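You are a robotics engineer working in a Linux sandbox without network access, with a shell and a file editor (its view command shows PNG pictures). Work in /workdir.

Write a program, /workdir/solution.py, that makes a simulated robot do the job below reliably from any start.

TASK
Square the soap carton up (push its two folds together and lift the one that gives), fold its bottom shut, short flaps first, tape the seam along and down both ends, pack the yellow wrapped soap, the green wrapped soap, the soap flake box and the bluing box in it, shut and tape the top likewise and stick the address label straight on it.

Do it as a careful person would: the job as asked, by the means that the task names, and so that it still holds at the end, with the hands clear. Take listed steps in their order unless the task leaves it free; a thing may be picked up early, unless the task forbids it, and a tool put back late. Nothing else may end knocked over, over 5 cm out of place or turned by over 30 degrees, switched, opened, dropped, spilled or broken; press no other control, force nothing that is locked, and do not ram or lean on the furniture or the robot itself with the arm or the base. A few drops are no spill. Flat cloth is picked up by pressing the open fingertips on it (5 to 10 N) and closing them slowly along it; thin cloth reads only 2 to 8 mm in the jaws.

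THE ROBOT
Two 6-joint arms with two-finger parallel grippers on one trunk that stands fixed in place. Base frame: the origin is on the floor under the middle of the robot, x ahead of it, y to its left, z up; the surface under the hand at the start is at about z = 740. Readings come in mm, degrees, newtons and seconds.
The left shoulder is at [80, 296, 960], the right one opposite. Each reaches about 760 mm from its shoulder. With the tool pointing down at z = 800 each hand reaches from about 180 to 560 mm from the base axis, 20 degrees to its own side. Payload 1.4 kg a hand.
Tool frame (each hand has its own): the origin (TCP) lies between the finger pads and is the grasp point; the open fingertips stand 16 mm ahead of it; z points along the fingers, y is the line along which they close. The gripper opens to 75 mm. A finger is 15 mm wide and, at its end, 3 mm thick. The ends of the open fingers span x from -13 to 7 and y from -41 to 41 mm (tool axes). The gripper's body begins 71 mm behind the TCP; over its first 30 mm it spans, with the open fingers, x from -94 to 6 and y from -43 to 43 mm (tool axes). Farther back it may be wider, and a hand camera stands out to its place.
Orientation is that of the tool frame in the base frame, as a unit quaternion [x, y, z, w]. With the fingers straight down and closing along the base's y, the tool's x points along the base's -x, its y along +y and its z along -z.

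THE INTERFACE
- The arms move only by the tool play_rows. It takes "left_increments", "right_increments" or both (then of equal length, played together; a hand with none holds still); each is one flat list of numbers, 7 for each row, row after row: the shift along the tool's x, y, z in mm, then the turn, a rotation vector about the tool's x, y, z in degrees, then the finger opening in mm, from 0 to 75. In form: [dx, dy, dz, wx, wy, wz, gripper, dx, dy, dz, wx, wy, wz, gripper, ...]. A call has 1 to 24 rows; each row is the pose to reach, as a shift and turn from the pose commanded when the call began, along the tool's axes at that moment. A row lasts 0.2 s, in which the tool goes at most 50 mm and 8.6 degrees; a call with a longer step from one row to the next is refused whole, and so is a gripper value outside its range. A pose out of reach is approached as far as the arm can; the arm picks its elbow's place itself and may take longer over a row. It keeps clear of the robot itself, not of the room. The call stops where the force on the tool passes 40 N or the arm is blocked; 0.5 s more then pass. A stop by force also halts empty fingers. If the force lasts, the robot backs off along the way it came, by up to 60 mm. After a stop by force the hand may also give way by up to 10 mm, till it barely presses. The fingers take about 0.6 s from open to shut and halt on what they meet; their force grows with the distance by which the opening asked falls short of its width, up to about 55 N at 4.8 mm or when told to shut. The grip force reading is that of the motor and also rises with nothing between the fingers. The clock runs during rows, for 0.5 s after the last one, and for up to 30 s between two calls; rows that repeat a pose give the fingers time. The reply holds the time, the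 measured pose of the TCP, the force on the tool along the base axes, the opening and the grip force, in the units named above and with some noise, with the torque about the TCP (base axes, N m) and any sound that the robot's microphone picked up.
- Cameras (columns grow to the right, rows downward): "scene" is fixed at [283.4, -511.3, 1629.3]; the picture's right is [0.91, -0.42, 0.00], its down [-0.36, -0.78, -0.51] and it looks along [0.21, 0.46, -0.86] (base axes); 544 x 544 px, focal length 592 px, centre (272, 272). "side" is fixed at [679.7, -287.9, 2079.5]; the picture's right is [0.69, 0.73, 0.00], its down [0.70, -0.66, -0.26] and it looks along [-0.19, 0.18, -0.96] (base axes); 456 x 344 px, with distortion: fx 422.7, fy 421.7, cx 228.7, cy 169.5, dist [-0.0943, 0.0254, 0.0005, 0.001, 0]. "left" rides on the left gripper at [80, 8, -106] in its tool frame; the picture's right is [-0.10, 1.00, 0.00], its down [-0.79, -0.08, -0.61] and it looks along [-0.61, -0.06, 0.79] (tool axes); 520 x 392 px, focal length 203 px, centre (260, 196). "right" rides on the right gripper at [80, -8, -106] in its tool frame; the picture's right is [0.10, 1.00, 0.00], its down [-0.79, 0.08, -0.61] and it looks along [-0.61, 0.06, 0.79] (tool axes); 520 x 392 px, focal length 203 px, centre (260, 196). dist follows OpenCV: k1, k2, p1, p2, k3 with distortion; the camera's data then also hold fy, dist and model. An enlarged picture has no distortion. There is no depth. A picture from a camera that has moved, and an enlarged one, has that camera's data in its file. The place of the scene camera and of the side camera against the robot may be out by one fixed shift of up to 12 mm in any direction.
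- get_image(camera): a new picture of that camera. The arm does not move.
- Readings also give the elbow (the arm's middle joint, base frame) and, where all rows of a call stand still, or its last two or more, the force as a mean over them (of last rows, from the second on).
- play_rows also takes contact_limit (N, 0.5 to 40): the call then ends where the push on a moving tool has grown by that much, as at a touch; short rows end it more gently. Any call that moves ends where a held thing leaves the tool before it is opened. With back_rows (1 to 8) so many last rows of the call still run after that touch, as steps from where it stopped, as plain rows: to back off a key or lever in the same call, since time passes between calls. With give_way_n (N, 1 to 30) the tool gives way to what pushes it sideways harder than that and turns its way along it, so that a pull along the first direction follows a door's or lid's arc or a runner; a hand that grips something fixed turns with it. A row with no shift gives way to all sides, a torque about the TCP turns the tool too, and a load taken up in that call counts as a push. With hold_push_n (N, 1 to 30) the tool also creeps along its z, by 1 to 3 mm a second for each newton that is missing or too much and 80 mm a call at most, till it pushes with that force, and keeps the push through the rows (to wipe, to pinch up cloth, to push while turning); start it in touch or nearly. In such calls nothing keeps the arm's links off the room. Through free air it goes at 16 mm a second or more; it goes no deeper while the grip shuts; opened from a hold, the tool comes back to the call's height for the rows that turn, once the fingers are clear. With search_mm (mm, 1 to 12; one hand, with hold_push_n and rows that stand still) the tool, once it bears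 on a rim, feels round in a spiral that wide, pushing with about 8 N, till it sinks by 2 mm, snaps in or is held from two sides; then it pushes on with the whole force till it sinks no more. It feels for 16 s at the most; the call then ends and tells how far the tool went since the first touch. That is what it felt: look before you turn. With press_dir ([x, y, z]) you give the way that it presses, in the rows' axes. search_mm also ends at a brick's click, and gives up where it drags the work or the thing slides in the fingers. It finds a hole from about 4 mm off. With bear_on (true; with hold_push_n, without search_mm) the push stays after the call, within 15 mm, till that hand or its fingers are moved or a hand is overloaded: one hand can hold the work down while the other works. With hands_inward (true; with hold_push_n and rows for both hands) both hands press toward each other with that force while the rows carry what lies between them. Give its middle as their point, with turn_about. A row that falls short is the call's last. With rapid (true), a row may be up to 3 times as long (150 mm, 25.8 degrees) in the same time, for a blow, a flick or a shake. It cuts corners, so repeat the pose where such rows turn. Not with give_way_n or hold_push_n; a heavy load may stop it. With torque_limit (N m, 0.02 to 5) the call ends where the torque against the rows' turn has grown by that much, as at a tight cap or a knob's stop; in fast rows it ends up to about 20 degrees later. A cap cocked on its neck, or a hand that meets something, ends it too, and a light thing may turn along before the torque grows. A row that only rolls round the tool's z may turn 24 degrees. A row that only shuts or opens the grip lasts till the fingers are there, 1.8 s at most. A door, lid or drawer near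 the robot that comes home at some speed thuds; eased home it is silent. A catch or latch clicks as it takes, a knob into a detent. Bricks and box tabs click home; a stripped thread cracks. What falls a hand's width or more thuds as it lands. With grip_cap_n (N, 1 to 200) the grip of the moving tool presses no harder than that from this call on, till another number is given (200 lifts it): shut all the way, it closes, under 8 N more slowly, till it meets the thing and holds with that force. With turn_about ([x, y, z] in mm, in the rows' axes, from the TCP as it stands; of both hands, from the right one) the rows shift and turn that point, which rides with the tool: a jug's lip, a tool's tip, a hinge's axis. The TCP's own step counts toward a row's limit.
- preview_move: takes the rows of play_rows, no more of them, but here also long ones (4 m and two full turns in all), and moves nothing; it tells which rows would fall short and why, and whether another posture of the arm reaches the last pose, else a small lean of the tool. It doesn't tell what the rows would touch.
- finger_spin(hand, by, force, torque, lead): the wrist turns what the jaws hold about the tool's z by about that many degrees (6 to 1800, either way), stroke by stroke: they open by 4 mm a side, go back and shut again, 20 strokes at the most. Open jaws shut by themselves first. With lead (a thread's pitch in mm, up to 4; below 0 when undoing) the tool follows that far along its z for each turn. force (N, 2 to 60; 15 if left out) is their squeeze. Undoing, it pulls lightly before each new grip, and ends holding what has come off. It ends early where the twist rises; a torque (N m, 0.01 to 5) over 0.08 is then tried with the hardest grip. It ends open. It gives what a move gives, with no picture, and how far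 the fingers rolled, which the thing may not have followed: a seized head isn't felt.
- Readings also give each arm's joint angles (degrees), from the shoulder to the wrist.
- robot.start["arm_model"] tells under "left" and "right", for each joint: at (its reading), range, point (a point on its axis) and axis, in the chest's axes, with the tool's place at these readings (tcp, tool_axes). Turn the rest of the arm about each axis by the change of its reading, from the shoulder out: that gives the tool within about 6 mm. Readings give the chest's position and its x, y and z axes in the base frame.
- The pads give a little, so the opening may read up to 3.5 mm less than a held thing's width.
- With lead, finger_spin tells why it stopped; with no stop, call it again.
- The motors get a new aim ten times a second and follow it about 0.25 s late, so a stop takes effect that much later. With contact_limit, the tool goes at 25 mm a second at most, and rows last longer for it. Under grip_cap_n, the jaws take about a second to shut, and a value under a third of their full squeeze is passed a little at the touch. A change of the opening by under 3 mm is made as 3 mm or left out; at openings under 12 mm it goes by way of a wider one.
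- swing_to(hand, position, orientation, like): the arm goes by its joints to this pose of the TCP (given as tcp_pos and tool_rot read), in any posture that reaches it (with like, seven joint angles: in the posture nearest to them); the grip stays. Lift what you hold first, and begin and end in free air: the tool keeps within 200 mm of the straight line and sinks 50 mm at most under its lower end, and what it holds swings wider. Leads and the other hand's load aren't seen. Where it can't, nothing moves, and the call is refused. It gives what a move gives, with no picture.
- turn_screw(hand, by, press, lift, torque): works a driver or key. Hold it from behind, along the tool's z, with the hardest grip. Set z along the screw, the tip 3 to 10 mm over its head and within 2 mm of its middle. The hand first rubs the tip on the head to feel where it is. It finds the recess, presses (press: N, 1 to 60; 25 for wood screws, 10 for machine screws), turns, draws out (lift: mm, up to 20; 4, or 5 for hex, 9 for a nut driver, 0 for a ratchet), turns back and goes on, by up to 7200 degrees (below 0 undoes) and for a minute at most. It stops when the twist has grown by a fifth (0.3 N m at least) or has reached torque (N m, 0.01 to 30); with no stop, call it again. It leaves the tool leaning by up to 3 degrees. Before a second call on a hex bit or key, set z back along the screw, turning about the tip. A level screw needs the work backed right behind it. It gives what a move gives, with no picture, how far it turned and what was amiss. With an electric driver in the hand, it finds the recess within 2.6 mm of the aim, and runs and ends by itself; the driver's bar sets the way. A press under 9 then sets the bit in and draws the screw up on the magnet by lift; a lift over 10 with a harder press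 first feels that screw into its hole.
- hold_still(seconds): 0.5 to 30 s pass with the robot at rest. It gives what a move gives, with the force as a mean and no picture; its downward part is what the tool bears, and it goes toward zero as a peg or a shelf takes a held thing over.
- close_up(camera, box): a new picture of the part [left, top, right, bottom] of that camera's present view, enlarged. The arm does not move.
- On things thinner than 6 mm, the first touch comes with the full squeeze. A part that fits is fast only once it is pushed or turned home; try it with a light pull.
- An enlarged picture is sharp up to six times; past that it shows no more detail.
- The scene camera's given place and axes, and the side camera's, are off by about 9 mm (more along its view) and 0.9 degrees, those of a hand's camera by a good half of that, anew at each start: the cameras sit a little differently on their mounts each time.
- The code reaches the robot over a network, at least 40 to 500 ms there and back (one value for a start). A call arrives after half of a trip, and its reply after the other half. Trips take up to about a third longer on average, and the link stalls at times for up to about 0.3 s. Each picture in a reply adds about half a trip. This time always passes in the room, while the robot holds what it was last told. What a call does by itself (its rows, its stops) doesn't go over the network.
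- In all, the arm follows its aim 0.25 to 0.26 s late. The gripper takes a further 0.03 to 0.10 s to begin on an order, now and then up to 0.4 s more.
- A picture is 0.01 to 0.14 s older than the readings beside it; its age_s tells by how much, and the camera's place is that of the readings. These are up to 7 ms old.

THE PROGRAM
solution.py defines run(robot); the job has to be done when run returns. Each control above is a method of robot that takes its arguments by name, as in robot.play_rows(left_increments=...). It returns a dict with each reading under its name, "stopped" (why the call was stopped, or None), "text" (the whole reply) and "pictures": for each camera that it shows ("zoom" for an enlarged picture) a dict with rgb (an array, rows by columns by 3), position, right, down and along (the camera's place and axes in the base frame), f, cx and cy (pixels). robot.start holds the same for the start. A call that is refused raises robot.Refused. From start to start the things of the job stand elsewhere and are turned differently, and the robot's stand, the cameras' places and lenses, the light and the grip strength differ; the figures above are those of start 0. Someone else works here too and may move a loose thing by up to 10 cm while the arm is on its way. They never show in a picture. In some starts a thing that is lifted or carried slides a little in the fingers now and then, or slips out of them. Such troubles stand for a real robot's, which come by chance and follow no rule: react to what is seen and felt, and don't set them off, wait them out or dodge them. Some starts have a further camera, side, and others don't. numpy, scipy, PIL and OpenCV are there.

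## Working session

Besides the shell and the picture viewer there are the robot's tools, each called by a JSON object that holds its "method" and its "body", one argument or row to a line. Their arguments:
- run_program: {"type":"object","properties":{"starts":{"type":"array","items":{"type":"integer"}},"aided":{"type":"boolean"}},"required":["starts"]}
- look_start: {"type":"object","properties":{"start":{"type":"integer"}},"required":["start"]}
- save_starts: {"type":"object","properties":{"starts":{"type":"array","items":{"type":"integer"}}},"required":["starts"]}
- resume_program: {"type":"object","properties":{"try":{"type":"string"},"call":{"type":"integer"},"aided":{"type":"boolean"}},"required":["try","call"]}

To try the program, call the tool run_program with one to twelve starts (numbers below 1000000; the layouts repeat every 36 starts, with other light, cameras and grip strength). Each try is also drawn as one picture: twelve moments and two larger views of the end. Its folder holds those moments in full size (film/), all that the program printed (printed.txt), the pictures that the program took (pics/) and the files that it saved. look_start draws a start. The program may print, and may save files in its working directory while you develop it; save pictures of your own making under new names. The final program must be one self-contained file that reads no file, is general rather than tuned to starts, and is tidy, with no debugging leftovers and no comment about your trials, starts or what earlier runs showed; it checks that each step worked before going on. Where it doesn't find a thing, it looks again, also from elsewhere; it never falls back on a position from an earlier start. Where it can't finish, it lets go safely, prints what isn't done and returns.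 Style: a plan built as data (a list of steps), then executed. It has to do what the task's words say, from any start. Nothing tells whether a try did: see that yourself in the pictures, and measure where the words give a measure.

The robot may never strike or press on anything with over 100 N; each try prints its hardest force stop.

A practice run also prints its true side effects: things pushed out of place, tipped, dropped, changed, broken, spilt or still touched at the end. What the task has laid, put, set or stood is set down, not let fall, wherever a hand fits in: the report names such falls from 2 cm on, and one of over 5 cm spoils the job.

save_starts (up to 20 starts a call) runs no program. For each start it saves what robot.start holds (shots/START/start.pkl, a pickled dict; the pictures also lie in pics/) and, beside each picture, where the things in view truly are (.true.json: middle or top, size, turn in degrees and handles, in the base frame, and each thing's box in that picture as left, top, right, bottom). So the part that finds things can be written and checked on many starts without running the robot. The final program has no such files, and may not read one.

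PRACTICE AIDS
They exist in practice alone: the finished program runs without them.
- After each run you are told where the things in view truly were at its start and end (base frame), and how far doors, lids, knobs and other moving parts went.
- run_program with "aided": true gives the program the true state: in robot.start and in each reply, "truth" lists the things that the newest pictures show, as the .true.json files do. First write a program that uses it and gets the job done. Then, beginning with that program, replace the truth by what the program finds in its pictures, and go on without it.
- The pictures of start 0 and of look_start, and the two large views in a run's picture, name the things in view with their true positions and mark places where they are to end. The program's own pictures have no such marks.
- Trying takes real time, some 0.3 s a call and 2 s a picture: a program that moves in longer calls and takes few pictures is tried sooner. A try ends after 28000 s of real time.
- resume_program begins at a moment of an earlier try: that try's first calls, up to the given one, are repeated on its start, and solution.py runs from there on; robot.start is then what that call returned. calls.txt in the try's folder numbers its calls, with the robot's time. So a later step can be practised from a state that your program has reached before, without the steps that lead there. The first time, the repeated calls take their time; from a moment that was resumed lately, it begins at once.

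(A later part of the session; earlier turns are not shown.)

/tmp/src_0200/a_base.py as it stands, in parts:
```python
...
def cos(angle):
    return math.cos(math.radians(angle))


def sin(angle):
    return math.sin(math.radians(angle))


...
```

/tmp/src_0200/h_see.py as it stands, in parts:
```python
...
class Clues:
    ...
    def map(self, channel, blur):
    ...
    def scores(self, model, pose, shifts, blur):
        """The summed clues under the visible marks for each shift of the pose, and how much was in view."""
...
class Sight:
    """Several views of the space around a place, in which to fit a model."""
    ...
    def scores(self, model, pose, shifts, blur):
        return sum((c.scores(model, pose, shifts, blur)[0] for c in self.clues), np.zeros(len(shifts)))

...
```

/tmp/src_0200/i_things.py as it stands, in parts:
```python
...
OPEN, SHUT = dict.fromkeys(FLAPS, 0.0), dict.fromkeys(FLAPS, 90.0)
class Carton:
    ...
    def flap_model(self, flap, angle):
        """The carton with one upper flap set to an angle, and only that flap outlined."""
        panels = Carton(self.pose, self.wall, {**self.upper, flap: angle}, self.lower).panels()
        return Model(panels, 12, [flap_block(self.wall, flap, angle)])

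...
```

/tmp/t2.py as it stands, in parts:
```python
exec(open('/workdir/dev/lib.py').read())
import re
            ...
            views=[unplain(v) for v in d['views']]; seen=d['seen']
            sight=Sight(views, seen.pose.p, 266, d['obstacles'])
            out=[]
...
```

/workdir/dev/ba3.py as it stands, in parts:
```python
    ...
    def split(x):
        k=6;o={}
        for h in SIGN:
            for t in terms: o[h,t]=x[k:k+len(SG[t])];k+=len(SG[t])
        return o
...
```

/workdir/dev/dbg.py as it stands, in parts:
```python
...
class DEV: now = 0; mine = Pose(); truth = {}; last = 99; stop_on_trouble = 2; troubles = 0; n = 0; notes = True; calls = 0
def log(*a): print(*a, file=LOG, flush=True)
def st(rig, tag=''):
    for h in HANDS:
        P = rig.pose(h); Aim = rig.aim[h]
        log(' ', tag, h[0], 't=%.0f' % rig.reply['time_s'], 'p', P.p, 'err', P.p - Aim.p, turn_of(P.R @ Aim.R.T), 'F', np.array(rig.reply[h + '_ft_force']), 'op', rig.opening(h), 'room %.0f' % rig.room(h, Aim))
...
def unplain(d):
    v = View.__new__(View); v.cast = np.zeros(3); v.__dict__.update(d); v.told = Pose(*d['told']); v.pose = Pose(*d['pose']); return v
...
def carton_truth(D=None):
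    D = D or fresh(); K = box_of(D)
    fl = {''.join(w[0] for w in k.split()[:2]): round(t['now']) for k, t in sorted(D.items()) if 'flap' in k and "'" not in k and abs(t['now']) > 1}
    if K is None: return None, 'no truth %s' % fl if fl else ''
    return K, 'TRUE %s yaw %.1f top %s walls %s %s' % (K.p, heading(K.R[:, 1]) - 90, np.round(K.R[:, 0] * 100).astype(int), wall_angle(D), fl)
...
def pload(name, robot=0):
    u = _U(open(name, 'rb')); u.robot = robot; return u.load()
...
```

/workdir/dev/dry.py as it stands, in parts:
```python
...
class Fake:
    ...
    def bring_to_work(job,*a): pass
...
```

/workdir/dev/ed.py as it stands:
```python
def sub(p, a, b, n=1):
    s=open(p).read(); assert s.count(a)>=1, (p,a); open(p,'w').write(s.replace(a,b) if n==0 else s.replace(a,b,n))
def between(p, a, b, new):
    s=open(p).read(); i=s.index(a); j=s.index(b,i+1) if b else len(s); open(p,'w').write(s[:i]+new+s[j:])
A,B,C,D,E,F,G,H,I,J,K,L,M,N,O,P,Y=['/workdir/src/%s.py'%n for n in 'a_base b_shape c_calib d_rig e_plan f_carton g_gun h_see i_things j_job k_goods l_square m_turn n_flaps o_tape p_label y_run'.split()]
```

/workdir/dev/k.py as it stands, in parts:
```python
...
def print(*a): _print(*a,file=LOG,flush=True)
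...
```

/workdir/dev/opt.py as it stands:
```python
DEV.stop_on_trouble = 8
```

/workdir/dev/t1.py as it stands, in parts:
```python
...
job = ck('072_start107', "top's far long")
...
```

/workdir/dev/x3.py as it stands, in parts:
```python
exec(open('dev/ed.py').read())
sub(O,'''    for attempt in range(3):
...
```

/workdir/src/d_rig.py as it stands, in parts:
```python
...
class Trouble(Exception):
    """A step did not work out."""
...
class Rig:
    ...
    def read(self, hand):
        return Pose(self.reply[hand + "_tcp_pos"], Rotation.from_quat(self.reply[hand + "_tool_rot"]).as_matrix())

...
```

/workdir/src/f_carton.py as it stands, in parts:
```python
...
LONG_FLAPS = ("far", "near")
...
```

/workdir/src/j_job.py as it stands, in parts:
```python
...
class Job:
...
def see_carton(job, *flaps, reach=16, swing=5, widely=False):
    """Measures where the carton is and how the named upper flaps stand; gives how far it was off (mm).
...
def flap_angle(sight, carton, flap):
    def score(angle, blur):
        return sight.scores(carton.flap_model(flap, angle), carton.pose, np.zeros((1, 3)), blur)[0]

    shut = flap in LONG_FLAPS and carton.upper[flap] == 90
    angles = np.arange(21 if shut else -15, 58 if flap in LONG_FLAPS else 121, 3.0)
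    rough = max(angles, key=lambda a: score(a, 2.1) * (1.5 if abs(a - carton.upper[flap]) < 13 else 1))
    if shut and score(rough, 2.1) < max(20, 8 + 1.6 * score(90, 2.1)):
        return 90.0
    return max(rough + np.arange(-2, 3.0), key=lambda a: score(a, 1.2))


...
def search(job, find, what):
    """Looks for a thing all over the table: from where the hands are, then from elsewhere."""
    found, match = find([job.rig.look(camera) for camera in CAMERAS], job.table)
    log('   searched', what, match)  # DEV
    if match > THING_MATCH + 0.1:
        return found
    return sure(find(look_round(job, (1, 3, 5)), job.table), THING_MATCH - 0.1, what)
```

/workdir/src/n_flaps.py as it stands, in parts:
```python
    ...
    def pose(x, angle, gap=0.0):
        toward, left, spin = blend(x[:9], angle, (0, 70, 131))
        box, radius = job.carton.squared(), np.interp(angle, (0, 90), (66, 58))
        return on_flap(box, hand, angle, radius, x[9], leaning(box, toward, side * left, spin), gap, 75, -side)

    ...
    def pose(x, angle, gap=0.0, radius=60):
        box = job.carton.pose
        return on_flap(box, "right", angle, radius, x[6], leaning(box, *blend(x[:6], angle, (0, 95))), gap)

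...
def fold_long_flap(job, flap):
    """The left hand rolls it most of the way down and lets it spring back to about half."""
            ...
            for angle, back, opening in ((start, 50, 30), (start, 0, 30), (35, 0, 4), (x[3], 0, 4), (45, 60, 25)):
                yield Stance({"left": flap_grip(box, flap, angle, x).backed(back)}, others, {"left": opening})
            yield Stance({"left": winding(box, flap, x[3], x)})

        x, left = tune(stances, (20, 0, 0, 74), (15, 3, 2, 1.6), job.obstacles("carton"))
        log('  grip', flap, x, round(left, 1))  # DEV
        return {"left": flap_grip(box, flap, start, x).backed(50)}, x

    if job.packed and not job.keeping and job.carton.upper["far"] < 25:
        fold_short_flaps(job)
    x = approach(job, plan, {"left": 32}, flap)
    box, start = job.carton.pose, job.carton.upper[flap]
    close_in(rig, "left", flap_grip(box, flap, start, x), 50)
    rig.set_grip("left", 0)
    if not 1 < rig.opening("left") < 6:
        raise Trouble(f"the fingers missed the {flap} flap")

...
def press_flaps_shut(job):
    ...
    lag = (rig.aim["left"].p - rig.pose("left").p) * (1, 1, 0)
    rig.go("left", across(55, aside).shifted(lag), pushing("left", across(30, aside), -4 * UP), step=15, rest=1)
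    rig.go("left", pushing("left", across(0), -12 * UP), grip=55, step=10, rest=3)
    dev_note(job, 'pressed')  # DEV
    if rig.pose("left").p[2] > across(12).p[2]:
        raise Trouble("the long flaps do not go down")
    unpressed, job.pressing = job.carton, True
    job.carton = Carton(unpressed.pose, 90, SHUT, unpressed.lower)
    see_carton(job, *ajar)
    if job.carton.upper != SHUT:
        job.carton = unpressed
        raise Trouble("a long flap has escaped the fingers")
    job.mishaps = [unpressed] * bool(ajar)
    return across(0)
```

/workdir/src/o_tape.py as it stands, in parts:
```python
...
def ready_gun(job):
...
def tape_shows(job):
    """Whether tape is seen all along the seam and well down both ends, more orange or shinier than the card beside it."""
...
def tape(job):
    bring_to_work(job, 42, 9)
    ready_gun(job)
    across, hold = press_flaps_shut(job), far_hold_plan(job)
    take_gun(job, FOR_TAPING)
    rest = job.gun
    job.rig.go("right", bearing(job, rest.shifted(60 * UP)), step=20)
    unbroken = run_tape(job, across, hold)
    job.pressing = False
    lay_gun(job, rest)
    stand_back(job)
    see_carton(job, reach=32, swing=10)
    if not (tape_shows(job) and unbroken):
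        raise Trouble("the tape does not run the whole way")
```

```bash
cd /workdir; cat > /tmp/t8.py <<'EOF'
import re,glob,numpy as np
for f in sorted(glob.glob('/workdir/runs/07[3-6]_*/log.txt')):
    L=open(f).read().split('\n')
    for i,l in enumerate(L):
        if l.startswith('  pressed l'):
            v=[np.array(list(map(float,x.split()))) for x in re.findall(r'\[([^\]]*)\]',l)]
            op=float(re.search(r'op ([\d.]+)',l)[1])
            t=next((m for m in L[i:i+6] if 'TRUE' in m),None)
            if not t: continue
            c=np.array(list(map(float,re.search(r'TRUE \[([^\]]*)\]',t)[1].split()))); yaw=float(re.search(r'TRUE.*yaw ([-\d.]+)',t)[1])
            fl=eval(t[t.rindex('{'):]) if t.endswith('}') else {}
            end='b' if c[2]>850 else 't'
            R=np.array([[np.cos(np.radians(yaw)),-np.sin(np.radians(yaw)),0],[np.sin(np.radians(yaw)),np.cos(np.radians(yaw)),0],[0,0,1]])
            ff=(fl.get('f'+end),fl.get('b'+end))
            bad=any(a is not None and a<80 for a in ff)
            print(f.split('/')[3][:3],f.split('/')[3][9:],end,'BAD' if bad else '   ',np.round((v[0]-c)@R).astype(int),np.round(v[2]@R,1),op,ff)
EOF
python3 /tmp/t8.py | awk '{print}' | sort -k3,3 -k4,4r | awk '$3=="t" || $4=="BAD"' | cut -c1-110
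```

```text
075 139 b BAD [-51  98  73] [-14.5   0.2  -0.6] 55.5 (49, 42)
075 139 b BAD [50 96 70] [-14.1  -5.4   0.3] 55.5 (42, 50)
074 134 t BAD [-10  95  74] [-13.3   2.4   0.3] 54.0 (35, 83)
074 134 t BAD [-11  95  74] [-13.7   2.    0.4] 54.0 (36, 84)
074 134 t BAD [-14  97  69] [-13.9   2.5  -0.1] 54.7 (37, 89)
074 134 t BAD [-9 96 74] [-13.8   2.1   0.7] 54.4 (34, 83)
075 134 t BAD [-21  96  67] [-13.9   3.4  -1.1] 54.7 (39, 90)
075 135 t BAD [38 95 77] [-14.7  -2.1   0.6] 55.4 (64, 39)
075 136 t BAD [32 95 64] [-14.1  -1.3   0.1] 55.5 (90, 40)
075 138 t BAD [-21  98  65] [-13.4   4.1  -0.7] 54.8 (40, 90)
075 138 t BAD [57 94 62] [-13.1  -3.7   1. ] 54.8 (38, 40)
075 139 t BAD [ 2 98 65] [-13.4  -2.4   0.1] 54.9 (90, -3)
075 139 t BAD [ 4 96 66] [-13.4  -2.2   0.2] 54.9 (90, -3)
075 139 t BAD [-8 99 66] [-14.   -3.1  -0.7] 54.3 (90, -3)
075 142 t BAD [-36  93  78] [-15.    2.   -0.6] 55.1 (42, 70)
075 142 t BAD [-36  94  77] [-14.3   0.7  -1. ] 56.2 (42, 71)
075 142 t BAD [-36  95  79] [-14.3   5.1  -1.3] 55.1 (42, 66)
075 142 t BAD [30 89 74] [-15.1  -1.4   0.3] 55.1 (77, 40)
075 131 t     [12 95 65] [-15.7   1.8  -0.4] 54.3 (90, 90)
075 125 t     [10 95 66] [-15.6   0.4  -0.3] 54.4 (90, 90)
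074 124 t     [-7 93 68] [-14.1   1.4   0. ] 54.4 (90, 90)
075 136 t     [-7 92 65] [-14.5   1.9   0.3] 54.5 (90, 89)
073 120 t     [-4 91 65] [-15.7   0.3  -0.5] 54.6 (90, 90)
074 133 t     [-4 89 68] [-15.7  -1.3  -0.5] 54.5 (89, 90)
075 108 t     [-4 91 67] [-15.4  -2.6  -0.2] 54.2 (90, 90)
073 109 t     [-3 80 69] [-16.1  -0.3   0.2] 54.3 (90, 90)
073 117 t     [-3 89 67] [-15.6  -1.1   0.2] 54.3 (90, 90)
074 124 t     [-3 86 68] [-15.8  -1.1  -0.6] 54.4 (90, 90)
073 119 t     [-2 87 68] [-15.6  -2.2   0. ] 54.5 (89, 90)
073 121 t     [-2 90 68] [-15.5  -1.8  -0.8] 54.6 (90, 90)
075 134 t     [-2 95 68] [-13.6  -2.8  -0.5] 54.4 (90, 90)
075 138 t     [-2 95 66] [-14.8   1.6  -0.1] 54.5 (90, 90)
074 124 t     [-10  97  68] [-13.6   1.4   0.4] 54.4 (90, 90)
073 109 t     [ -1 110  70] [-11.3   0.4  -0.3] 55.3 (90, 90)
073 118 t     [ 4 87 68] [-15.6  -1.4  -0.4] 54.3 (90, 90)
073 119 t     [ -3 110  68] [-11.   -0.3   0.1] 55.0 (90, 90)
073 119 t     [ -3 114  68] [-11.    0.   -0.5] 55.0 (90, 90)
073 122 t     [ 0 89 69] [-16.2   0.1   0. ] 54.4 (90, 90)
074 123 t     [ 2 88 67] [-15.8   0.4  -0.4] 54.3 (90, 90)
074 125 t     [ 4 92 67] [-16.   -0.1  -0.2] 54.4 (90, 90)
074 126 t     [ 0 90 68] [-15.8  -1.4   0.3] 54.2 (90, 90)
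074 129 t     [ 1 90 66] [-15.8  -1.1  -0.4] 54.6 (89, 90)
074 130 t     [ 1 89 67] [-16.1  -1.4  -0.1] 54.4 (90, 90)
075 127 t     [ 6 91 68] [-15.7  -0.6  -0.6] 54.6 (89, 90)
075 135 t     [ 5 87 69] [-15.9   2.6   0. ] 54.6 (90, 90)
075 140 t     [ 7 93 67] [-15.4  -1.9   0.1] 54.4 (89, 90)
075 141 t     [ 5 90 67] [-15.6   0.9  -0.3] 54.4 (90, 90)
```

```bash
cd /workdir; export OMP_NUM_THREADS=1 OPENBLAS_NUM_THREADS=1; cat /tmp/t2.py; cat > /tmp/t9.py <<'EOF'
exec(open('/workdir/dev/lib.py').read())
import re
for d in sorted(glob.glob('/workdir/runs/075_*')):
    L=open(d+'/log.txt').read().split('\n')
    for i,l in enumerate(L):
        if l.startswith('  tape '):
            m=next(re.search(r'(v\d+_carton)',x)[1] for x in L[i::-1] if '_carton' in x)
            P=pload(d+'/'+m+'.pkl'); c=P['seen']; views=[unplain(v) for v in P['views']]
            sight=Sight(views,c.pose.p,270,P['obstacles'])
            out=[]
            for flap in LONG_FLAPS:
                sc=lambda a: sight.scores(c.flap_model(flap,a),c.pose,np.zeros((1,3)),2.1)[0]
                A=np.arange(-15,58,3.); S=[sc(a) for a in A]
                out.append('%s shut %3.0f best %3.0f@%3.0f'%(flap[0],sc(90),max(S),A[np.argmax(S)]))
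            t=carton_truth(P['truth'])[1]; fl=eval(t[t.rindex('{'):]); e='b' if c.pose.p[2]>850 else 't'
            print(d[-3:],m[:5],e,*out,(fl.get('b'+e),fl.get('f'+e)))
EOF
python3 /tmp/t9.py
```

```text
exec(open('/workdir/dev/lib.py').read())
import re
for run in sorted(glob.glob('runs/075_start*')):
    lines=open(run+'/log.txt').read().split('\n')
    for i,l in enumerate(lines):
        if 'pressed r' in l:
            l2=next(x for x in lines[i:] if '_carton m=' in x)
            name=l2.split()[0]; d=pload(run+'/'+name+'.pkl')
            views=[unplain(v) for v in d['views']]; seen=d['seen']
            sight=Sight(views, seen.pose.p, 266, d['obstacles'])
            out=[]
            for flap in LONG_FLAPS:
                sc=lambda a,b=2.1: sight.scores(seen.flap_model(flap,a), seen.pose, np.zeros((1,3)), b)[0]
                A=np.arange(15,58,3.); S=[sc(a) for a in A]
                out.append('%s shut %.2f ajar %.2f@%d'%(flap,sc(90),max(S),A[np.argmax(S)]))
            print(run[-3:],name[:5],l2.split()[1],l2.split()[2],*out,re.findall(r'\{.*\}',l2)[-1:] if 0 else {k:v for k,v in eval((re.findall(r'\{[^{]*\}',l2) or ['{}'])[-1]).items() if k[0] in 'fb'})
108 v0414 b f shut  43 best  48@ 45 n shut  51 best  79@ 48 (90, 90)
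108 v0963 t f shut  11 best  15@-12 n shut  50 best  50@ 12 (90, 90)
125 v0488 b f shut  29 best  23@-15 n shut  24 best  14@ 51 (90, 90)
125 v1054 t f shut  19 best   8@-12 n shut  25 best  29@ 27 (90, 90)
127 v0619 b f shut  58 best  22@  6 n shut  46 best  16@ -9 (91, 91)
127 v1405 t f shut  25 best  15@ 12 n shut  28 best  15@ -3 (90, 90)
131 v0556 b f shut  46 best  48@ 48 n shut  41 best  54@ 21 (90, 91)
131 v1334 t f shut  35 best  34@ 45 n shut  26 best  40@ 24 (90, 90)
134 v0446 b f shut  27 best  19@ 45 n shut  41 best  38@ 51 (91, 91)
134 v1024 t f shut   5 best  80@ 51 n shut  26 best  65@ 51 (52, 53)
134 v1147 t f shut  18 best   8@ 30 n shut  44 best  39@  0 (90, 90)
135 v0433 b f shut  37 best  50@ 51 n shut  48 best  49@ 12 (90, 91)
135 v1071 t f shut  32 best  32@ 57 n shut  31 best  45@ 27 (90, 90)
136 v0446 b f shut  51 best  34@ 51 n shut  31 best  31@ -6 (91, 91)
136 v0993 t f shut   8 best  40@ 51 n shut  22 best  57@ 39 (40, 53)
136 v1127 t f shut  21 best  40@ 51 n shut  25 best  27@ 12 (90, 90)
138 v0478 b f shut  32 best  31@ 51 n shut  34 best  41@  9 (91, 91)
138 v1103 t f shut  37 best  44@ 48 n shut  34 best  65@ 30 (90, 90)
139 v0543 b f shut  35 best  33@-15 n shut  34 best  21@ 48 (90, 91)
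139 v0654 b f shut  26 best  37@  0 n shut  33 best  23@ 51 (90, 90)
139 v1386 t f shut   1 best  23@ 30 n shut  -3 best  41@ -3 (-3, 52)
139 v1545 t f shut  -1 best  26@ 30 n shut  -0 best  37@ -3 (-3, 52)
140 v0479 b f shut  42 best  37@ 51 n shut  49 best  38@ 12 (91, 91)
140 v0598 b f shut  39 best  36@ 51 n shut  47 best  43@ 12 (91, 91)
140 v1166 t f shut  16 best  16@-15 n shut  27 best  67@ 30 (90, 90)
141 v0513 b f shut  54 best  48@ 54 n shut  53 best  48@  3 (91, 91)
141 v0624 b f shut  53 best  49@ 54 n shut  52 best  52@  3 (91, 91)
141 v1202 t f shut  41 best  28@ -3 n shut  30 best  62@ 12 (90, 90)
142 v0452 b f shut  24 best  27@  3 n shut  35 best  31@ 51 (90, 90)
```

```bash
cd /workdir; python3 - <<'EOF'
exec(open('dev/ed.py').read())
sub(N,'''    see_carton(job, *ajar)
    if job.carton.upper != SHUT:
        job.carton = unpressed
        raise Trouble("a long flap has escaped the fingers")
''','''    see_carton(job, *LONG_FLAPS)
    escaped = {flap: job.carton.upper[flap] for flap in LONG_FLAPS if job.carton.upper[flap] < 80}
    if escaped:
        job.carton.upper = {**unpressed.upper, **dict.fromkeys(ajar, 50.0), **escaped}
        raise Trouble("a long flap has escaped the fingers")
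''')
between(J,'    shut = flap in LONG_FLAPS and carton.upper[flap] == 90','    return max(rough + np.arange','''    angles = np.arange(-15, 58 if flap in LONG_FLAPS else 121, 3.0)
    if flap in LONG_FLAPS and carton.upper[flap] == 90:
        shut = score(90, 2.1)
        angles = [a for a in angles if score(a, 2.1) > (max(20, 8 + 1.6 * shut) if 31 < a < 46 else 25 + 3 * max(shut, 0))]
        if not angles:
            return 90.0
    rough = max(angles, key=lambda a: score(a, 2.1) * (1.5 if abs(a - carton.upper[flap]) < 13 else 1))
''')
sub(O,'''    bring_to_work(job, 42, 9)
    ready_gun(job)
''','''    bring_to_work(job, 42, 9)
    for flap in LONG_FLAPS:
        if job.carton.upper[flap] < 30:
            fold_long_flap(job, flap)
    ready_gun(job)
''')
sub(N,'not job.keeping and job.carton.upper["far"] < 25:','not job.keeping and max(job.carton.upper[f] for f in LONG_FLAPS) < 25:')
EOF
grep -n "class Carton" -A62 src/i_things.py; cat > /tmp/t2.py <<'EOF'
exec(open('/workdir/dev/lib.py').read())
import re
for run in sorted(glob.glob('runs/07[45]_start*')):
    lines=open(run+'/log.txt').read().split('\n')
    for i,l in enumerate(lines):
        if 'pressed r' in l or 'pressed l' in l and '074' in run:
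            l2=next((x for x in lines[i:] if '_carton m=' in x),None)
            if not l2: continue
            name=l2.split()[0]; d=pload(run+'/'+name+'.pkl')
            views=[unplain(v) for v in d['views']]; seen=d['seen']; seen.upper=dict(SHUT)
            sight=Sight(views, seen.pose.p, 266, d['obstacles'])
            e='b' if seen.pose.p[2]>850 else 't'; fl=eval((re.findall(r'\{[^{]*\}',l2) or ['{}'])[-1])
            got=[flap_angle(sight,seen,f) for f in LONG_FLAPS]; tr=[fl.get('b'+e),fl.get('f'+e)]
            if min(got)<80 or min(a if a is not None else 0 for a in tr)<80: print(run[5:8],run[-3:],name[:5],e,got,tr,l2.split()[1])
EOF
export OMP_NUM_THREADS=1 OPENBLAS_NUM_THREADS=1; python3 /tmp/t2.py
```

```text
63:class Carton:
64-    """The carton's frame, the angle between its walls and the angles of its upper and lower flaps."""
65-
66-    def __init__(self, pose, wall=90.0, upper=OPEN, lower=OPEN):
67-        self.pose, self.wall, self.upper, self.lower = pose, wall, dict(upper), dict(lower)
68-
69-    def panels(self):
70-        walls = [Block(frame, (BOARD, 240, 2 * LONG_HINGE) if FLAPS[f][0] else (BOARD, 170, 2 * SHORT_HINGE))
71-                 for f, frame in wall_frames(self.wall).items()]
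72-        return walls + [flap_block(self.wall, f, angles[f], end)
73-                        for end, angles in ((1, self.upper), (-1, self.lower)) for f in FLAPS]
74-
75-    def blocks(self):
76-        return [panel.moved(self.pose) for panel in self.panels()]
77-
78-    def model(self):
79-        """The creases of flaps that stand in line with their walls are faint, and count less; a shut seam may be taped."""
80-        model = Model(self.panels(), 24)
81-        if self.upper == SHUT:
82-            model.marks[(np.abs(model.marks[:, 0]) < 3) & (model.marks[:, 2] > SHORT_HINGE), 7] = 0.15
83-            for x in (-24, 24):
84-                model.add_line(vec(x, -120, LONG_HINGE + BOARD / 2), vec(x, 120, LONG_HINGE + BOARD / 2))
85-        for flap, frame in wall_frames(self.wall).items():
86-            out, _, up = frame.inv()(model.marks[:, :3]).T
87-            for end, angles in ((1, self.upper), (-1, self.lower)):
88-                on_hinge = np.hypot(out, end * up - (LONG_HINGE if FLAPS[flap][0] else SHORT_HINGE)) < 3
89-                model.marks[on_hinge & (abs(angles[flap]) < 20), 7] = 0.3
90-        return model
91-
92-    def flap_model(self, flap, angle):
93-        """The carton with one upper flap set to an angle, and only that flap outlined."""
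94-        panels = Carton(self.pose, self.wall, {**self.upper, flap: angle}, self.lower).panels()
95-        return Model(panels, 12, [flap_block(self.wall, flap, angle)])
96-
97-    def sheared(self, wall):
98-        """The open carton about the same middle, with another angle between its walls."""
99-        rise = 85 * (sin(wall) - sin(self.wall)) * self.lies()
100-        return Carton(self.pose.shifted(rise * UP), wall)
101-
102-    def squared(self):
103-        """The frame that the standing carton will have once its short flaps have made it square."""
104-        return self.pose @ Pose(R=rz((self.wall - 90) / 2))
105-
106-    def lies(self):
107-        return self.pose.R[2, 2] < 0.5
108-
109-    def front(self):
110-        """While it lies on its front wall: the middle of that wall on the table, x toward the top flaps."""
111-        return self.pose @ lying(Pose(), self.wall).inv()
112-
113-
114-def lying(front, wall):
115-    """The carton's frame as it lies on its front wall, whose middle is given on the table."""
116-    return front @ Pose((0, -85 * cos(wall), BOARD + 85 * sin(wall)), ry(-90))
117-
118-
119-def standing(x, y, yaw, upright):
120-    """The carton's frame as it stands on its shut bottom, or else upside down on its open top flaps."""
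121-    return Pose((x, y, TABLE + LONG_HINGE + (BOARD / 2 if upright else FLAP)), rz(yaw))
122-
123-
124-class Table:
125-    """The table top: its near and left edges, and what stands along its back, from views of it."""
074 127 v0686 b [np.float64(46.0), 90.0] [52, 54] m=0.18
074 127 v0686 b [np.float64(46.0), 90.0] [52, 54] m=0.18
074 127 v0714 b [np.float64(46.0), 90.0] [52, 54] m=0.16
074 127 v0714 b [np.float64(46.0), 90.0] [52, 54] m=0.16
074 127 v0770 b [np.float64(47.0), 90.0] [52, 54] m=0.14
074 127 v0770 b [np.float64(47.0), 90.0] [52, 54] m=0.14
074 128 v0578 b [np.float64(51.0), np.float64(52.0)] [53, 54] m=0.24
074 128 v0578 b [np.float64(51.0), np.float64(52.0)] [53, 54] m=0.24
074 128 v0601 b [np.float64(50.0), np.float64(52.0)] [53, 54] m=0.24
074 128 v0601 b [np.float64(50.0), np.float64(52.0)] [53, 54] m=0.24
074 128 v0624 b [np.float64(50.0), np.float64(53.0)] [53, 54] m=0.27
074 128 v0624 b [np.float64(50.0), np.float64(53.0)] [53, 54] m=0.27
074 134 v1041 t [np.float64(34.0), 90.0] [89, 37] m=0.25
074 134 v1041 t [np.float64(34.0), 90.0] [89, 37] m=0.25
074 134 v1168 t [np.float64(33.0), 90.0] [83, 34] m=0.24
074 134 v1168 t [np.float64(33.0), 90.0] [83, 34] m=0.24
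074 134 v1291 t [np.float64(34.0), 90.0] [84, 36] m=0.27
074 134 v1291 t [np.float64(34.0), 90.0] [84, 36] m=0.27
074 134 v1407 t [np.float64(32.0), 90.0] [83, 35] m=0.25
074 134 v1407 t [np.float64(32.0), 90.0] [83, 35] m=0.25
075 134 v0921 t [90.0, 90.0] [90, 39] m=0.25
075 135 v0950 t [np.float64(38.0), np.float64(38.0)] [39, 38] m=0.18
075 136 v0891 t [90.0, 90.0] [40, 90] m=0.19
075 138 v0938 t [np.float64(47.0), np.float64(39.0)] [40, 38] m=0.31
075 138 v0976 t [np.float64(40.0), 90.0] [90, 40] m=0.32
075 139 v0380 b [np.float64(41.0), np.float64(47.0)] [42, 49] m=0.29
075 139 v0420 b [90.0, np.float64(42.0)] [50, 42] m=0.23
075 139 v1101 t [90.0, 90.0] [-3, 90] m=0.21
075 139 v1286 t [90.0, 90.0] [-3, 90] m=0.15
075 139 v1445 t [90.0, 90.0] [-3, 90] m=0.13
075 142 v0963 t [np.float64(42.0), np.float64(39.0)] [40, 42] m=0.20
075 142 v0998 t [np.float64(43.0), np.float64(39.0)] [40, 42] m=0.18
075 142 v1033 t [np.float64(43.0), np.float64(39.0)] [40, 42] m=0.23
075 142 v1065 t [np.float64(42.0), np.float64(39.0)] [40, 42] m=0.24
```

```bash
cd /workdir; python3 - <<'EOF'
exec(open('dev/ed.py').read())
sub(O,'''    if not (tape_shows(job) and unbroken):
''','''    if not (tape_shows(job) and unbroken):
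        see_carton(job, *LONG_FLAPS)
''')
EOF
cat > dev/x1.py <<'EOF'
DEV.stop_on_trouble = 1; DEV.last = 10
_dg = dev_gun
def dev_gun(job, tag):
    _dg(job, tag)
    if tag in ('mid', 'end'): st(job.rig, tag)
EOF
./mk dev/x1.py
```

```text
03:04:28
```

{"method": "resume_program", "body": {
  "try": "075_start141",
  "call": 205,
  "aided": true
}}

```text
start 141: the program ran to its end; ended at 516 s after 80 calls; force stops 0; side effects: none; picture: runs/077_start141/film.png
truly, at the start (base frame, mm): wrapped soap middle [307.0, -15.0, 759.0], turned 121.0 degrees; soap carton inside top [267.0, -214.0, 828.0], turned -90.0 degrees; wrapped soap middle [267.0, 155.0, 759.0], turned 37.0 degrees; soap flake box middle [461.0, -26.0, 759.0], turned -72.0 degrees; bluing box middle [395.0, 95.0, 756.0], turned -57.0 degrees; address label middle [504.0, 123.0, 815.0], turned -73.0 degrees; soap carton left wall middle [311.0, -179.0, 749.0], turned to 2.0 degrees (shut 90.0, open 0.0); soap carton left top flap middle [401.0, -180.0, 749.0], turned to 0.0 degrees (shut 90.0, open 0.0); soap carton front top flap middle [405.0, -215.0, 742.0], turned to 0.0 degrees (shut 90.0, open 0.0); soap carton left bottom flap middle [221.0, -179.0, 749.0], turned to 0.0 degrees (shut 90.0, open 0.0); soap carton front bottom flap middle [217.0, -214.0, 742.0], turned to 0.0 degrees (shut 90.0, open 0.0); soap carton back wall middle [310.0, -384.0, 752.0], turned to 178.0 degrees (shut 90.0, open 0.0); soap carton back top flap middle [404.0, -385.0, 752.0], turned to 0.0 degrees (shut 90.0, open 0.0); soap carton back bottom flap middle [216.0, -384.0, 752.0], turned to 0.0 degrees (shut 90.0, open 0.0); soap carton right wall middle [310.0, -420.0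, 745.0], turned to 2.0 degrees (shut 90.0, open 0.0); soap carton right top flap middle [400.0, -420.0, 745.0], turned to -0.0 degrees (shut 90.0, open 0.0)
truly, at the end (base frame, mm): soap carton middle [359.0, -229.0, 876.0], turned -53.0 degrees; wrapped soap middle [356.0, 214.0, 759.0], turned 140.0 degrees; soap carton inside top [429.0, -178.0, 921.0], turned -53.0 degrees; wrapped soap middle [267.0, 155.0, 759.0], turned 37.0 degrees; soap flake box middle [298.0, 66.0, 759.0], turned -140.0 degrees; bluing box middle [451.0, 243.0, 756.0], turned -60.0 degrees; address label middle [504.0, 123.0, 815.0], turned -73.0 degrees; soap carton front bottom flap middle [394.0, -204.0, 926.0], turned to 91.0 degrees (shut 90.0, open 0.0); soap carton front top flap middle [359.0, -229.0, 783.0], turned to 0.3 degrees (shut 90.0, open 0.0); soap carton left bottom flap middle [381.0, -114.0, 914.0], turned to 102.9 degrees (shut 90.0, open 0.0); soap carton left wall middle [356.0, -80.0, 876.0], turned to 89.7 degrees (shut 90.0, open 0.0); soap carton right bottom flap middle [476.0, -242.0, 914.0], turned to 102.7 degrees (shut 90.0, open 0.0); soap carton right wall middle [502.0, -276.0, 876.0], turned to 89.7 degrees (shut 90.0, open 0.0); soap carton back bottom flap middle [464.0, -152.0, 927.0], turned to 90.6 degrees (shut 90.0, open 0.0); soap carton right top flap middle [501.0, -276.0, 787.0], turned to -0.0 degrees (shut 90.0, open 0.0); soap carton back wall middle [499.0, -126.0, 876.0], turned to 90.3 degrees (shut 90.0, open 0.0)
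truly, parts that move: soap carton left wall turns from 90 (shut) to 0 (open) degrees: 2 at the start, 2 to 89.7 on the way, 89.7 at the end; soap carton left top flap turns from 90 (shut) to 0 (open) degrees: 0 at the start, 0 to 0 on the way, -0 at the end; soap carton front top flap turns from 90 (shut) to 0 (open) degrees: 0 at the start, 0 to 0.8 on the way, 0.3 at the end; soap carton left bottom flap turns from 90 (shut) to 0 (open) degrees: 0 at the start, 0 to 103.2 on the way, 102.9 at the end; soap carton front bottom flap turns from 90 (shut) to 0 (open) degrees: 0 at the start, 0 to 91 on the way, 91 at the end; soap carton back wall turns from 90 (shut) to 0 (open) degrees: 178 at the start, 90.3 to 178 on the way, 90.3 at the end; soap carton back top flap turns from 90 (shut) to 0 (open) degrees: 0 at the start, 0 to 0 on the way, 0 at the end; soap carton back bottom flap turns from 90 (shut) to 0 (open) degrees: 0 at the start, 0 to 90.6 on the way, 90.6 at the end
The carton is packed, taped and labelled.
```

```bash
cd /workdir; cut -c1-170 runs/077_start141/log.txt | tail -28
```

```text
  v0426_thing m=0.93 sr [ 476.7 -574.9  769. ] moved 2 0.0 red tape gun err [-1.9  0.6  0. ] -0.2 tilt 0
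  gun ready t=446 [   1.3 -166.6  -49.5] op 21.8  gun err [ 1.3 -2.6 -1.1] TRUE [ 421.3 -176.7  876. ] yaw 33.5
   LAG l 70 F 13.5 run_tape
  gun wall t=450 [   1.1 -136.8  -55.1] op 21.9  
  gun over t=454 [ -3.7 -94.2  15.4] op 21.9 rr 
   LAG l 94 F 16.3 run_tape
  gun down t=457 [   2.9 -108.1   14. ] op 21.8 rrr 
  gun mid t=459 [  3.5 -25.5  14.5] op 21.8 rrrr gun err [ 1.2 -3.   2.7] TRUE [ 421.2 -176.7  876. ] yaw 33.5
  mid l t=459 p [ 371.3 -102.7  942.5] err [ 31.  -42.2  65.4] [-12.6  -9.8  -0.5] F [ 0.6 -0.9 15.5] op 54.4 room 43
  mid r t=459 p [ 453.9 -217.6 1120.2] err [ 4.  -2.5 12. ] [ 0.4 -2.3 -0.4] F [ 0.5 -0.7  1.7] op 21.8 room 43
   LAG l 65 F 11.5 run_tape
  gun end t=473 [ -2.5 103.5  16. ] op 21.8 rrrrrrrrrr 
  end l t=473 p [446.2 -76.9 935.3] err [  0.8 -12.3  54.3] [-8.1 -2.2 -2.5] F [ 1.  -0.6 10.9] op 0.0 room 32
  end r t=473 p [ 305.9   -4.8 1093.4] err [ 3.9 -5.9  8.2] [-2.9 -2.3 -0.8] F [ 0.2 -2.6  0.9] op 21.8 room 35
  gun drop t=476 [ -4.1 149.8  -2.7] op 21.8 rrrrrrrrrr 
  gun off t=477 [  1.5 137.5  -9.3] op 21.9 rrrrrrrrrr 
   LAG l 65 F 9.9 run_tape
  gun wall2 t=479 [ -2.3 128.   -6.7] op 21.8 rrrrrrrrrrr 
  gun half t=481 [  1.1 128.7 -32.1] op 21.8 rrrrrrrrrrrr 
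  gun bottom t=482 [  1.2 129.1 -51.5] op 21.8 rrrrrrrrrrrr gun err [ 0.3 -0.5 10. ] TRUE [ 427.8 -177.9  876. ] yaw 36.9
   LAG l 60 F 9.2 run_tape
  gun c0 t=483 [  3.6 145.8 -57. ] op 21.8 rrrrrrrrrrrr gun err [ 1.   2.7 11.3] TRUE [ 427.8 -177.9  876. ] yaw 36.9
  gun c1 t=485 [  2.7 160.4 -49.6] op 21.8 rrrrrrrrrrrr gun err [ 1.6 -2.1 12.6] TRUE [ 427.8 -177.9  876. ] yaw 36.9
  gun c2 t=487 [  3.1 160.4 -49.3] op 21.8 rrrrrrrrrrrr gun err [ 1.8 -2.  11.8] TRUE [ 427.8 -177.9  876. ] yaw 36.9
  gun cut t=490 [ 1.9 59.2 69.1] op 21.8 rrrrrrrrrrrrs gun err [ 1.6 -5.7 10.4] TRUE [ 427.8 -177.9  876. ] yaw 36.9
  v0512_carton m=0.39 slr [ 426.5 -180.   876.5] 36.5 moved 9 2.0   err [-1.3 -2.1  0.5] -0.4 TRUE [ 427.8 -177.9  876. ] yaw 36.9 top [   0    0 -100] walls 89.7 {'bb': 
  tape s [ 49  52  52  51  55  52  52  53  63  63 -99 -99] l [ 15  19  25  34  50  52  53  46 -99 -99  94  84] r [-99 -99 -99 -99 -99 -99 -99 -99 -99 -99 -99 -99]
DONE 10 tape the bottom call 285 t=515.8 real 215 cpu 20
```

```bash
cd /workdir; ./mk dev/opt.py
```

```text
03:09:19
```

{"method": "run_program", "body": {
  "starts": [152,158,164,168,175,178,146,147,149,150,173,179],
  "aided": true
}}

```text
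start 152: the program ran to its end; ended at 1130 s after 673 calls; force stops 0; side effects: none; picture: runs/078_start152/film.png
truly, at the start (base frame, mm): soap carton middle [520.0, -156.0, 742.0], turned -88.0 degrees; wrapped soap middle [360.0, 79.0, 759.0], turned -116.0 degrees; soap carton inside top [476.0, -158.0, 828.0], turned -88.0 degrees; wrapped soap middle [385.0, 241.0, 759.0], turned 67.0 degrees; soap flake box middle [520.0, 45.0, 759.0], turned 157.0 degrees; bluing box middle [549.0, 241.0, 756.0], turned 148.0 degrees; address label middle [665.0, 124.0, 815.0], turned -72.0 degrees; soap carton left bottom flap middle [429.0, -124.0, 749.0], turned to 0.0 degrees (shut 90.0, open 0.0); soap carton front bottom flap middle [427.0, -160.0, 742.0], turned to 0.0 degrees (shut 90.0, open 0.0); soap carton left wall middle [519.0, -121.0, 749.0], turned to 2.0 degrees (shut 90.0, open 0.0); soap carton back bottom flap middle [433.0, -329.0, 752.0], turned to 0.0 degrees (shut 90.0, open 0.0); soap carton right bottom flap middle [438.0, -364.0, 745.0], turned to -0.0 degrees (shut 90.0, open 0.0); soap carton left top flap middle [609.0, -118.0, 749.0], turned to 0.0 degrees (shut 90.0, open 0.0); soap carton back wall middle [526.0, -326.0, 752.0], turned to 178.0 degrees (shut 90.0, open 0.0); soap carton front top flap middle [614.0, -153.0, 742.0], turned to 0.0 degrees (shut 90.0, open 0.0); label feeder middle [690.0, 132.0, 777.0], turned -72.0 degrees
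truly, at the end (base frame, mm): wrapped soap middle [471.0, -182.0, 765.0], turned 132.0 degrees; soap carton inside top [429.0, -191.0, 748.0], turned -56.0 degrees; wrapped soap middle [417.0, -224.0, 765.0], turned -59.0 degrees; soap flake box middle [473.0, -187.0, 803.0], turned -57.0 degrees; bluing box middle [416.0, -226.0, 800.0], turned -53.0 degrees; address label middle [396.0, -219.0, 845.0], turned -147.0 degrees; soap carton back wall middle [361.0, -246.0, 792.0], turned to 92.3 degrees (shut 90.0, open 0.0); soap carton back top flap middle [397.0, -221.0, 843.0], turned to 90.1 degrees (shut 90.0, open 0.0); soap carton right top flap middle [474.0, -260.0, 839.0], turned to 89.9 degrees (shut 90.0, open 0.0); soap carton back bottom flap middle [397.0, -221.0, 742.0], turned to 90.0 degrees (shut 90.0, open 0.0); soap carton left top flap middle [387.0, -127.0, 828.0], turned to 104.7 degrees (shut 90.0, open 0.0); soap carton right wall middle [500.0, -294.0, 792.0], turned to 87.7 degrees (shut 90.0, open 0.0); soap carton front top flap middle [465.0, -167.0, 843.0], turned to 89.8 degrees (shut 90.0, open 0.0); soap carton left wall middle [362.0, -93.0, 792.0], turned to 87.7 degrees (shut 90.0, open 0.0); soap carton left bottom flap middle [388.0, -128.0, 751.0], turned to 97.6 degrees (shut 90.0, open 0.0); soap carton front bottom flap middle [465.0, -167.0, 742.0], turned to 90.0 degrees (shut 90.0, open 0.0)
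truly, parts that move: soap carton left bottom flap turns from 90 (shut) to 0 (open) degrees: 0 at the start, 0 to 172 on the way, 97.6 at the end; soap carton front bottom flap turns from 90 (shut) to 0 (open) degrees: 0 at the start, 0 to 90.6 on the way, 90 at the end; soap carton left wall turns from 90 (shut) to 0 (open) degrees: 2 at the start, 2 to 135 on the way, 87.7 at the end; soap carton back bottom flap turns from 90 (shut) to 0 (open) degrees: 0 at the start, -1.6 to 90.1 on the way, 90 at the end; soap carton right bottom flap turns from 90 (shut) to 0 (open) degrees: -0 at the start, -0 to 172 on the way, 89.7 at the end; soap carton left top flap turns from 90 (shut) to 0 (open) degrees: 0 at the start, 0 to 172 on the way, 104.7 at the end; soap carton back wall turns from 90 (shut) to 0 (open) degrees: 178 at the start, 45 to 178 on the way, 92.3 at the end; soap carton front top flap turns from 90 (shut) to 0 (open) degrees: 0 at the start, -2.3 to 89.8 on the way, 89.8 at the end
The carton is packed, taped and labelled.

start 158: the program ran to its end; ended at 959 s after 510 calls; force stops 0; side effects: order yellow on the floor; picture: runs/078_start158/film.png
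truly, at the start (base frame, mm): soap carton middle [516.0, -165.0, 742.0], turned -93.0 degrees; wrapped soap middle [467.0, 205.0, 759.0], turned -17.0 degrees; soap carton inside top [471.0, -163.0, 828.0], turned -93.0 degrees; wrapped soap middle [640.0, 212.0, 759.0], turned -157.0 degrees; soap flake box middle [739.0, -33.0, 759.0], turned 100.0 degrees; bluing box middle [615.0, 119.0, 756.0], turned -99.0 degrees; address label middle [695.0, 95.0, 815.0], turned -90.0 degrees; soap carton left bottom flap middle [427.0, -126.0, 749.0], turned to 0.0 degrees (shut 90.0, open 0.0); soap carton front bottom flap middle [422.0, -160.0, 742.0], turned to 0.0 degrees (shut 90.0, open 0.0); soap carton left wall middle [517.0, -130.0, 749.0], turned to 2.0 degrees (shut 90.0, open 0.0); soap carton back bottom flap middle [414.0, -330.0, 752.0], turned to 0.0 degrees (shut 90.0, open 0.0); soap carton right bottom flap middle [417.0, -365.0, 745.0], turned to -0.0 degrees (shut 90.0, open 0.0); soap carton back wall middle [508.0, -334.0, 752.0], turned to 178.0 degrees (shut 90.0, open 0.0); soap carton left top flap middle [607.0, -134.0, 749.0], turned to 0.0 degrees (shut 90.0, open 0.0); soap carton front top flap middle [609.0, -169.0, 742.0], turned to 0.0 degrees (shut 90.0, open 0.0); soap carton right wall middle [506.0, -370.0, 745.0], turned to 2.0 degrees (shut 90.0, open 0.0)
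truly, at the end (base frame, mm): soap carton middle [527.0, -118.0, 792.0], turned -57.0 degrees; wrapped soap middle [182.0, 322.0, 22.0], turned -51.0 degrees; soap carton inside top [454.0, -166.0, 748.0], turned -57.0 degrees; wrapped soap middle [640.0, 212.0, 759.0], turned -157.0 degrees; soap flake box middle [375.0, 244.0, 766.0], turned 81.0 degrees; bluing box middle [510.0, 113.0, 763.0], turned 1.0 degrees; address label middle [695.0, 95.0, 815.0], turned -90.0 degrees; soap carton back top flap middle [385.0, -218.0, 886.0], turned to 0.2 degrees (shut 90.0, open 0.0); soap carton back wall middle [385.0, -218.0, 792.0], turned to 91.7 degrees (shut 90.0, open 0.0); soap carton left top flap middle [388.0, -66.0, 882.0], turned to 0.0 degrees (shut 90.0, open 0.0); soap carton right top flap middle [523.0, -269.0, 882.0], turned to -0.0 degrees (shut 90.0, open 0.0); soap carton back bottom flap middle [421.0, -194.0, 742.0], turned to 90.4 degrees (shut 90.0, open 0.0); soap carton right wall middle [523.0, -269.0, 792.0], turned to 88.3 degrees (shut 90.0, open 0.0); soap carton left wall middle [388.0, -66.0, 792.0], turned to 88.3 degrees (shut 90.0, open 0.0); soap carton right bottom flap middle [498.0, -234.0, 751.0], turned to 97.8 degrees (shut 90.0, open 0.0); soap carton front top flap middle [526.0, -118.0, 886.0], turned to 1.1 degrees (shut 90.0, open 0.0)
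truly, parts that move: soap carton left bottom flap turns from 90 (shut) to 0 (open) degrees: 0 at the start, 0 to 172 on the way, 99.2 at the end; soap carton front bottom flap turns from 90 (shut) to 0 (open) degrees: 0 at the start, -0.4 to 90.7 on the way, 90.5 at the end; soap carton left wall turns from 90 (shut) to 0 (open) degrees: 2 at the start, 2 to 135 on the way, 88.3 at the end; soap carton back bottom flap turns from 90 (shut) to 0 (open) degrees: 0 at the start, -0.4 to 90.6 on the way, 90.4 at the end; soap carton right bottom flap turns from 90 (shut) to 0 (open) degrees: -0 at the start, -0 to 172 on the way, 97.8 at the end; soap carton back wall turns from 90 (shut) to 0 (open) degrees: 178 at the start, 45 to 178 on the way, 91.7 at the end; soap carton left top flap turns from 90 (shut) to 0 (open) degrees: 0 at the start, 0 to 0 on the way, 0 at the end; soap carton front top flap turns from 90 (shut) to 0 (open) degrees: 0 at the start, 0 to 1.6 on the way, 1.1 at the end
pack the yellow wrapped soap: the yellow wrapped soap is not to be seen
pack the yellow wrapped soap: the yellow wrapped soap is not to be seen
pack the yellow wrapped soap: the yellow wrapped soap is not to be seen
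pack the yellow wrapped soap: the yellow wrapped soap is not to be seen
Not done: pack the yellow wrapped soap; pack the green wrapped soap; pack the soap flake box; pack the bluing box; set the packed carton in its place; fold the top's short flaps; fold the top's far long flap; fold the top's near long flap; tape the top; put the tape gun back; stick the label on; check the label

start 164: the program ran to its end; ended at 1330 s after 758 calls; force stops 0; side effects: none; picture: runs/078_start164/film.png
truly, at the start (base frame, mm): soap carton middle [516.0, -168.0, 742.0], turned -94.0 degrees; wrapped soap middle [420.0, 37.0, 759.0], turned -86.0 degrees; soap carton inside top [471.0, -165.0, 828.0], turned -94.0 degrees; wrapped soap middle [359.0, 154.0, 759.0], turned 96.0 degrees; soap flake box middle [525.0, 40.0, 759.0], turned 0.0 degrees; bluing box middle [446.0, 178.0, 756.0], turned -59.0 degrees; address label middle [645.0, 95.0, 815.0], turned -90.0 degrees; soap carton left bottom flap middle [429.0, -127.0, 749.0], turned to 0.0 degrees (shut 90.0, open 0.0); soap carton front bottom flap middle [422.0, -161.0, 742.0], turned to 0.0 degrees (shut 90.0, open 0.0); soap carton back bottom flap middle [411.0, -331.0, 752.0], turned to 0.0 degrees (shut 90.0, open 0.0); soap carton left wall middle [518.0, -133.0, 749.0], turned to 2.0 degrees (shut 90.0, open 0.0); soap carton back wall middle [505.0, -337.0, 752.0], turned to 178.0 degrees (shut 90.0, open 0.0); soap carton left top flap middle [608.0, -139.0, 749.0], turned to 0.0 degrees (shut 90.0, open 0.0); soap carton front top flap middle [610.0, -174.0, 742.0], turned to 0.0 degrees (shut 90.0, open 0.0); soap carton back top flap middle [598.0, -343.0, 752.0], turned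 to 0.0 degrees (shut 90.0, open 0.0)
truly, at the end (base frame, mm): soap carton middle [505.0, -140.0, 792.0], turned -52.0 degrees; wrapped soap middle [477.0, -184.0, 765.0], turned -54.0 degrees; soap carton inside top [436.0, -193.0, 748.0], turned -52.0 degrees; wrapped soap middle [418.0, -227.0, 765.0], turned -53.0 degrees; soap flake box middle [474.0, -183.0, 803.0], turned 126.0 degrees; bluing box middle [418.0, -228.0, 800.0], turned 127.0 degrees; address label middle [404.0, -216.0, 845.0], turned -144.0 degrees; soap carton back wall middle [367.0, -246.0, 792.0], turned to 89.6 degrees (shut 90.0, open 0.0); soap carton back top flap middle [401.0, -219.0, 843.0], turned to 90.1 degrees (shut 90.0, open 0.0); soap carton right top flap middle [484.0, -255.0, 839.0], turned to 89.9 degrees (shut 90.0, open 0.0); soap carton left top flap middle [386.0, -130.0, 828.0], turned to 104.7 degrees (shut 90.0, open 0.0); soap carton back bottom flap middle [401.0, -219.0, 742.0], turned to 90.0 degrees (shut 90.0, open 0.0); soap carton front top flap middle [471.0, -166.0, 843.0], turned to 90.1 degrees (shut 90.0, open 0.0); soap carton right wall middle [511.0, -289.0, 792.0], turned to 90.4 degrees (shut 90.0, open 0.0); soap carton left wall middle [361.0, -97.0, 792.0], turned to 90.4 degrees (shut 90.0, open 0.0); soap carton left bottom flap middle [387.0, -131.0, 752.0], turned to 97.9 degrees (shut 90.0, open 0.0)
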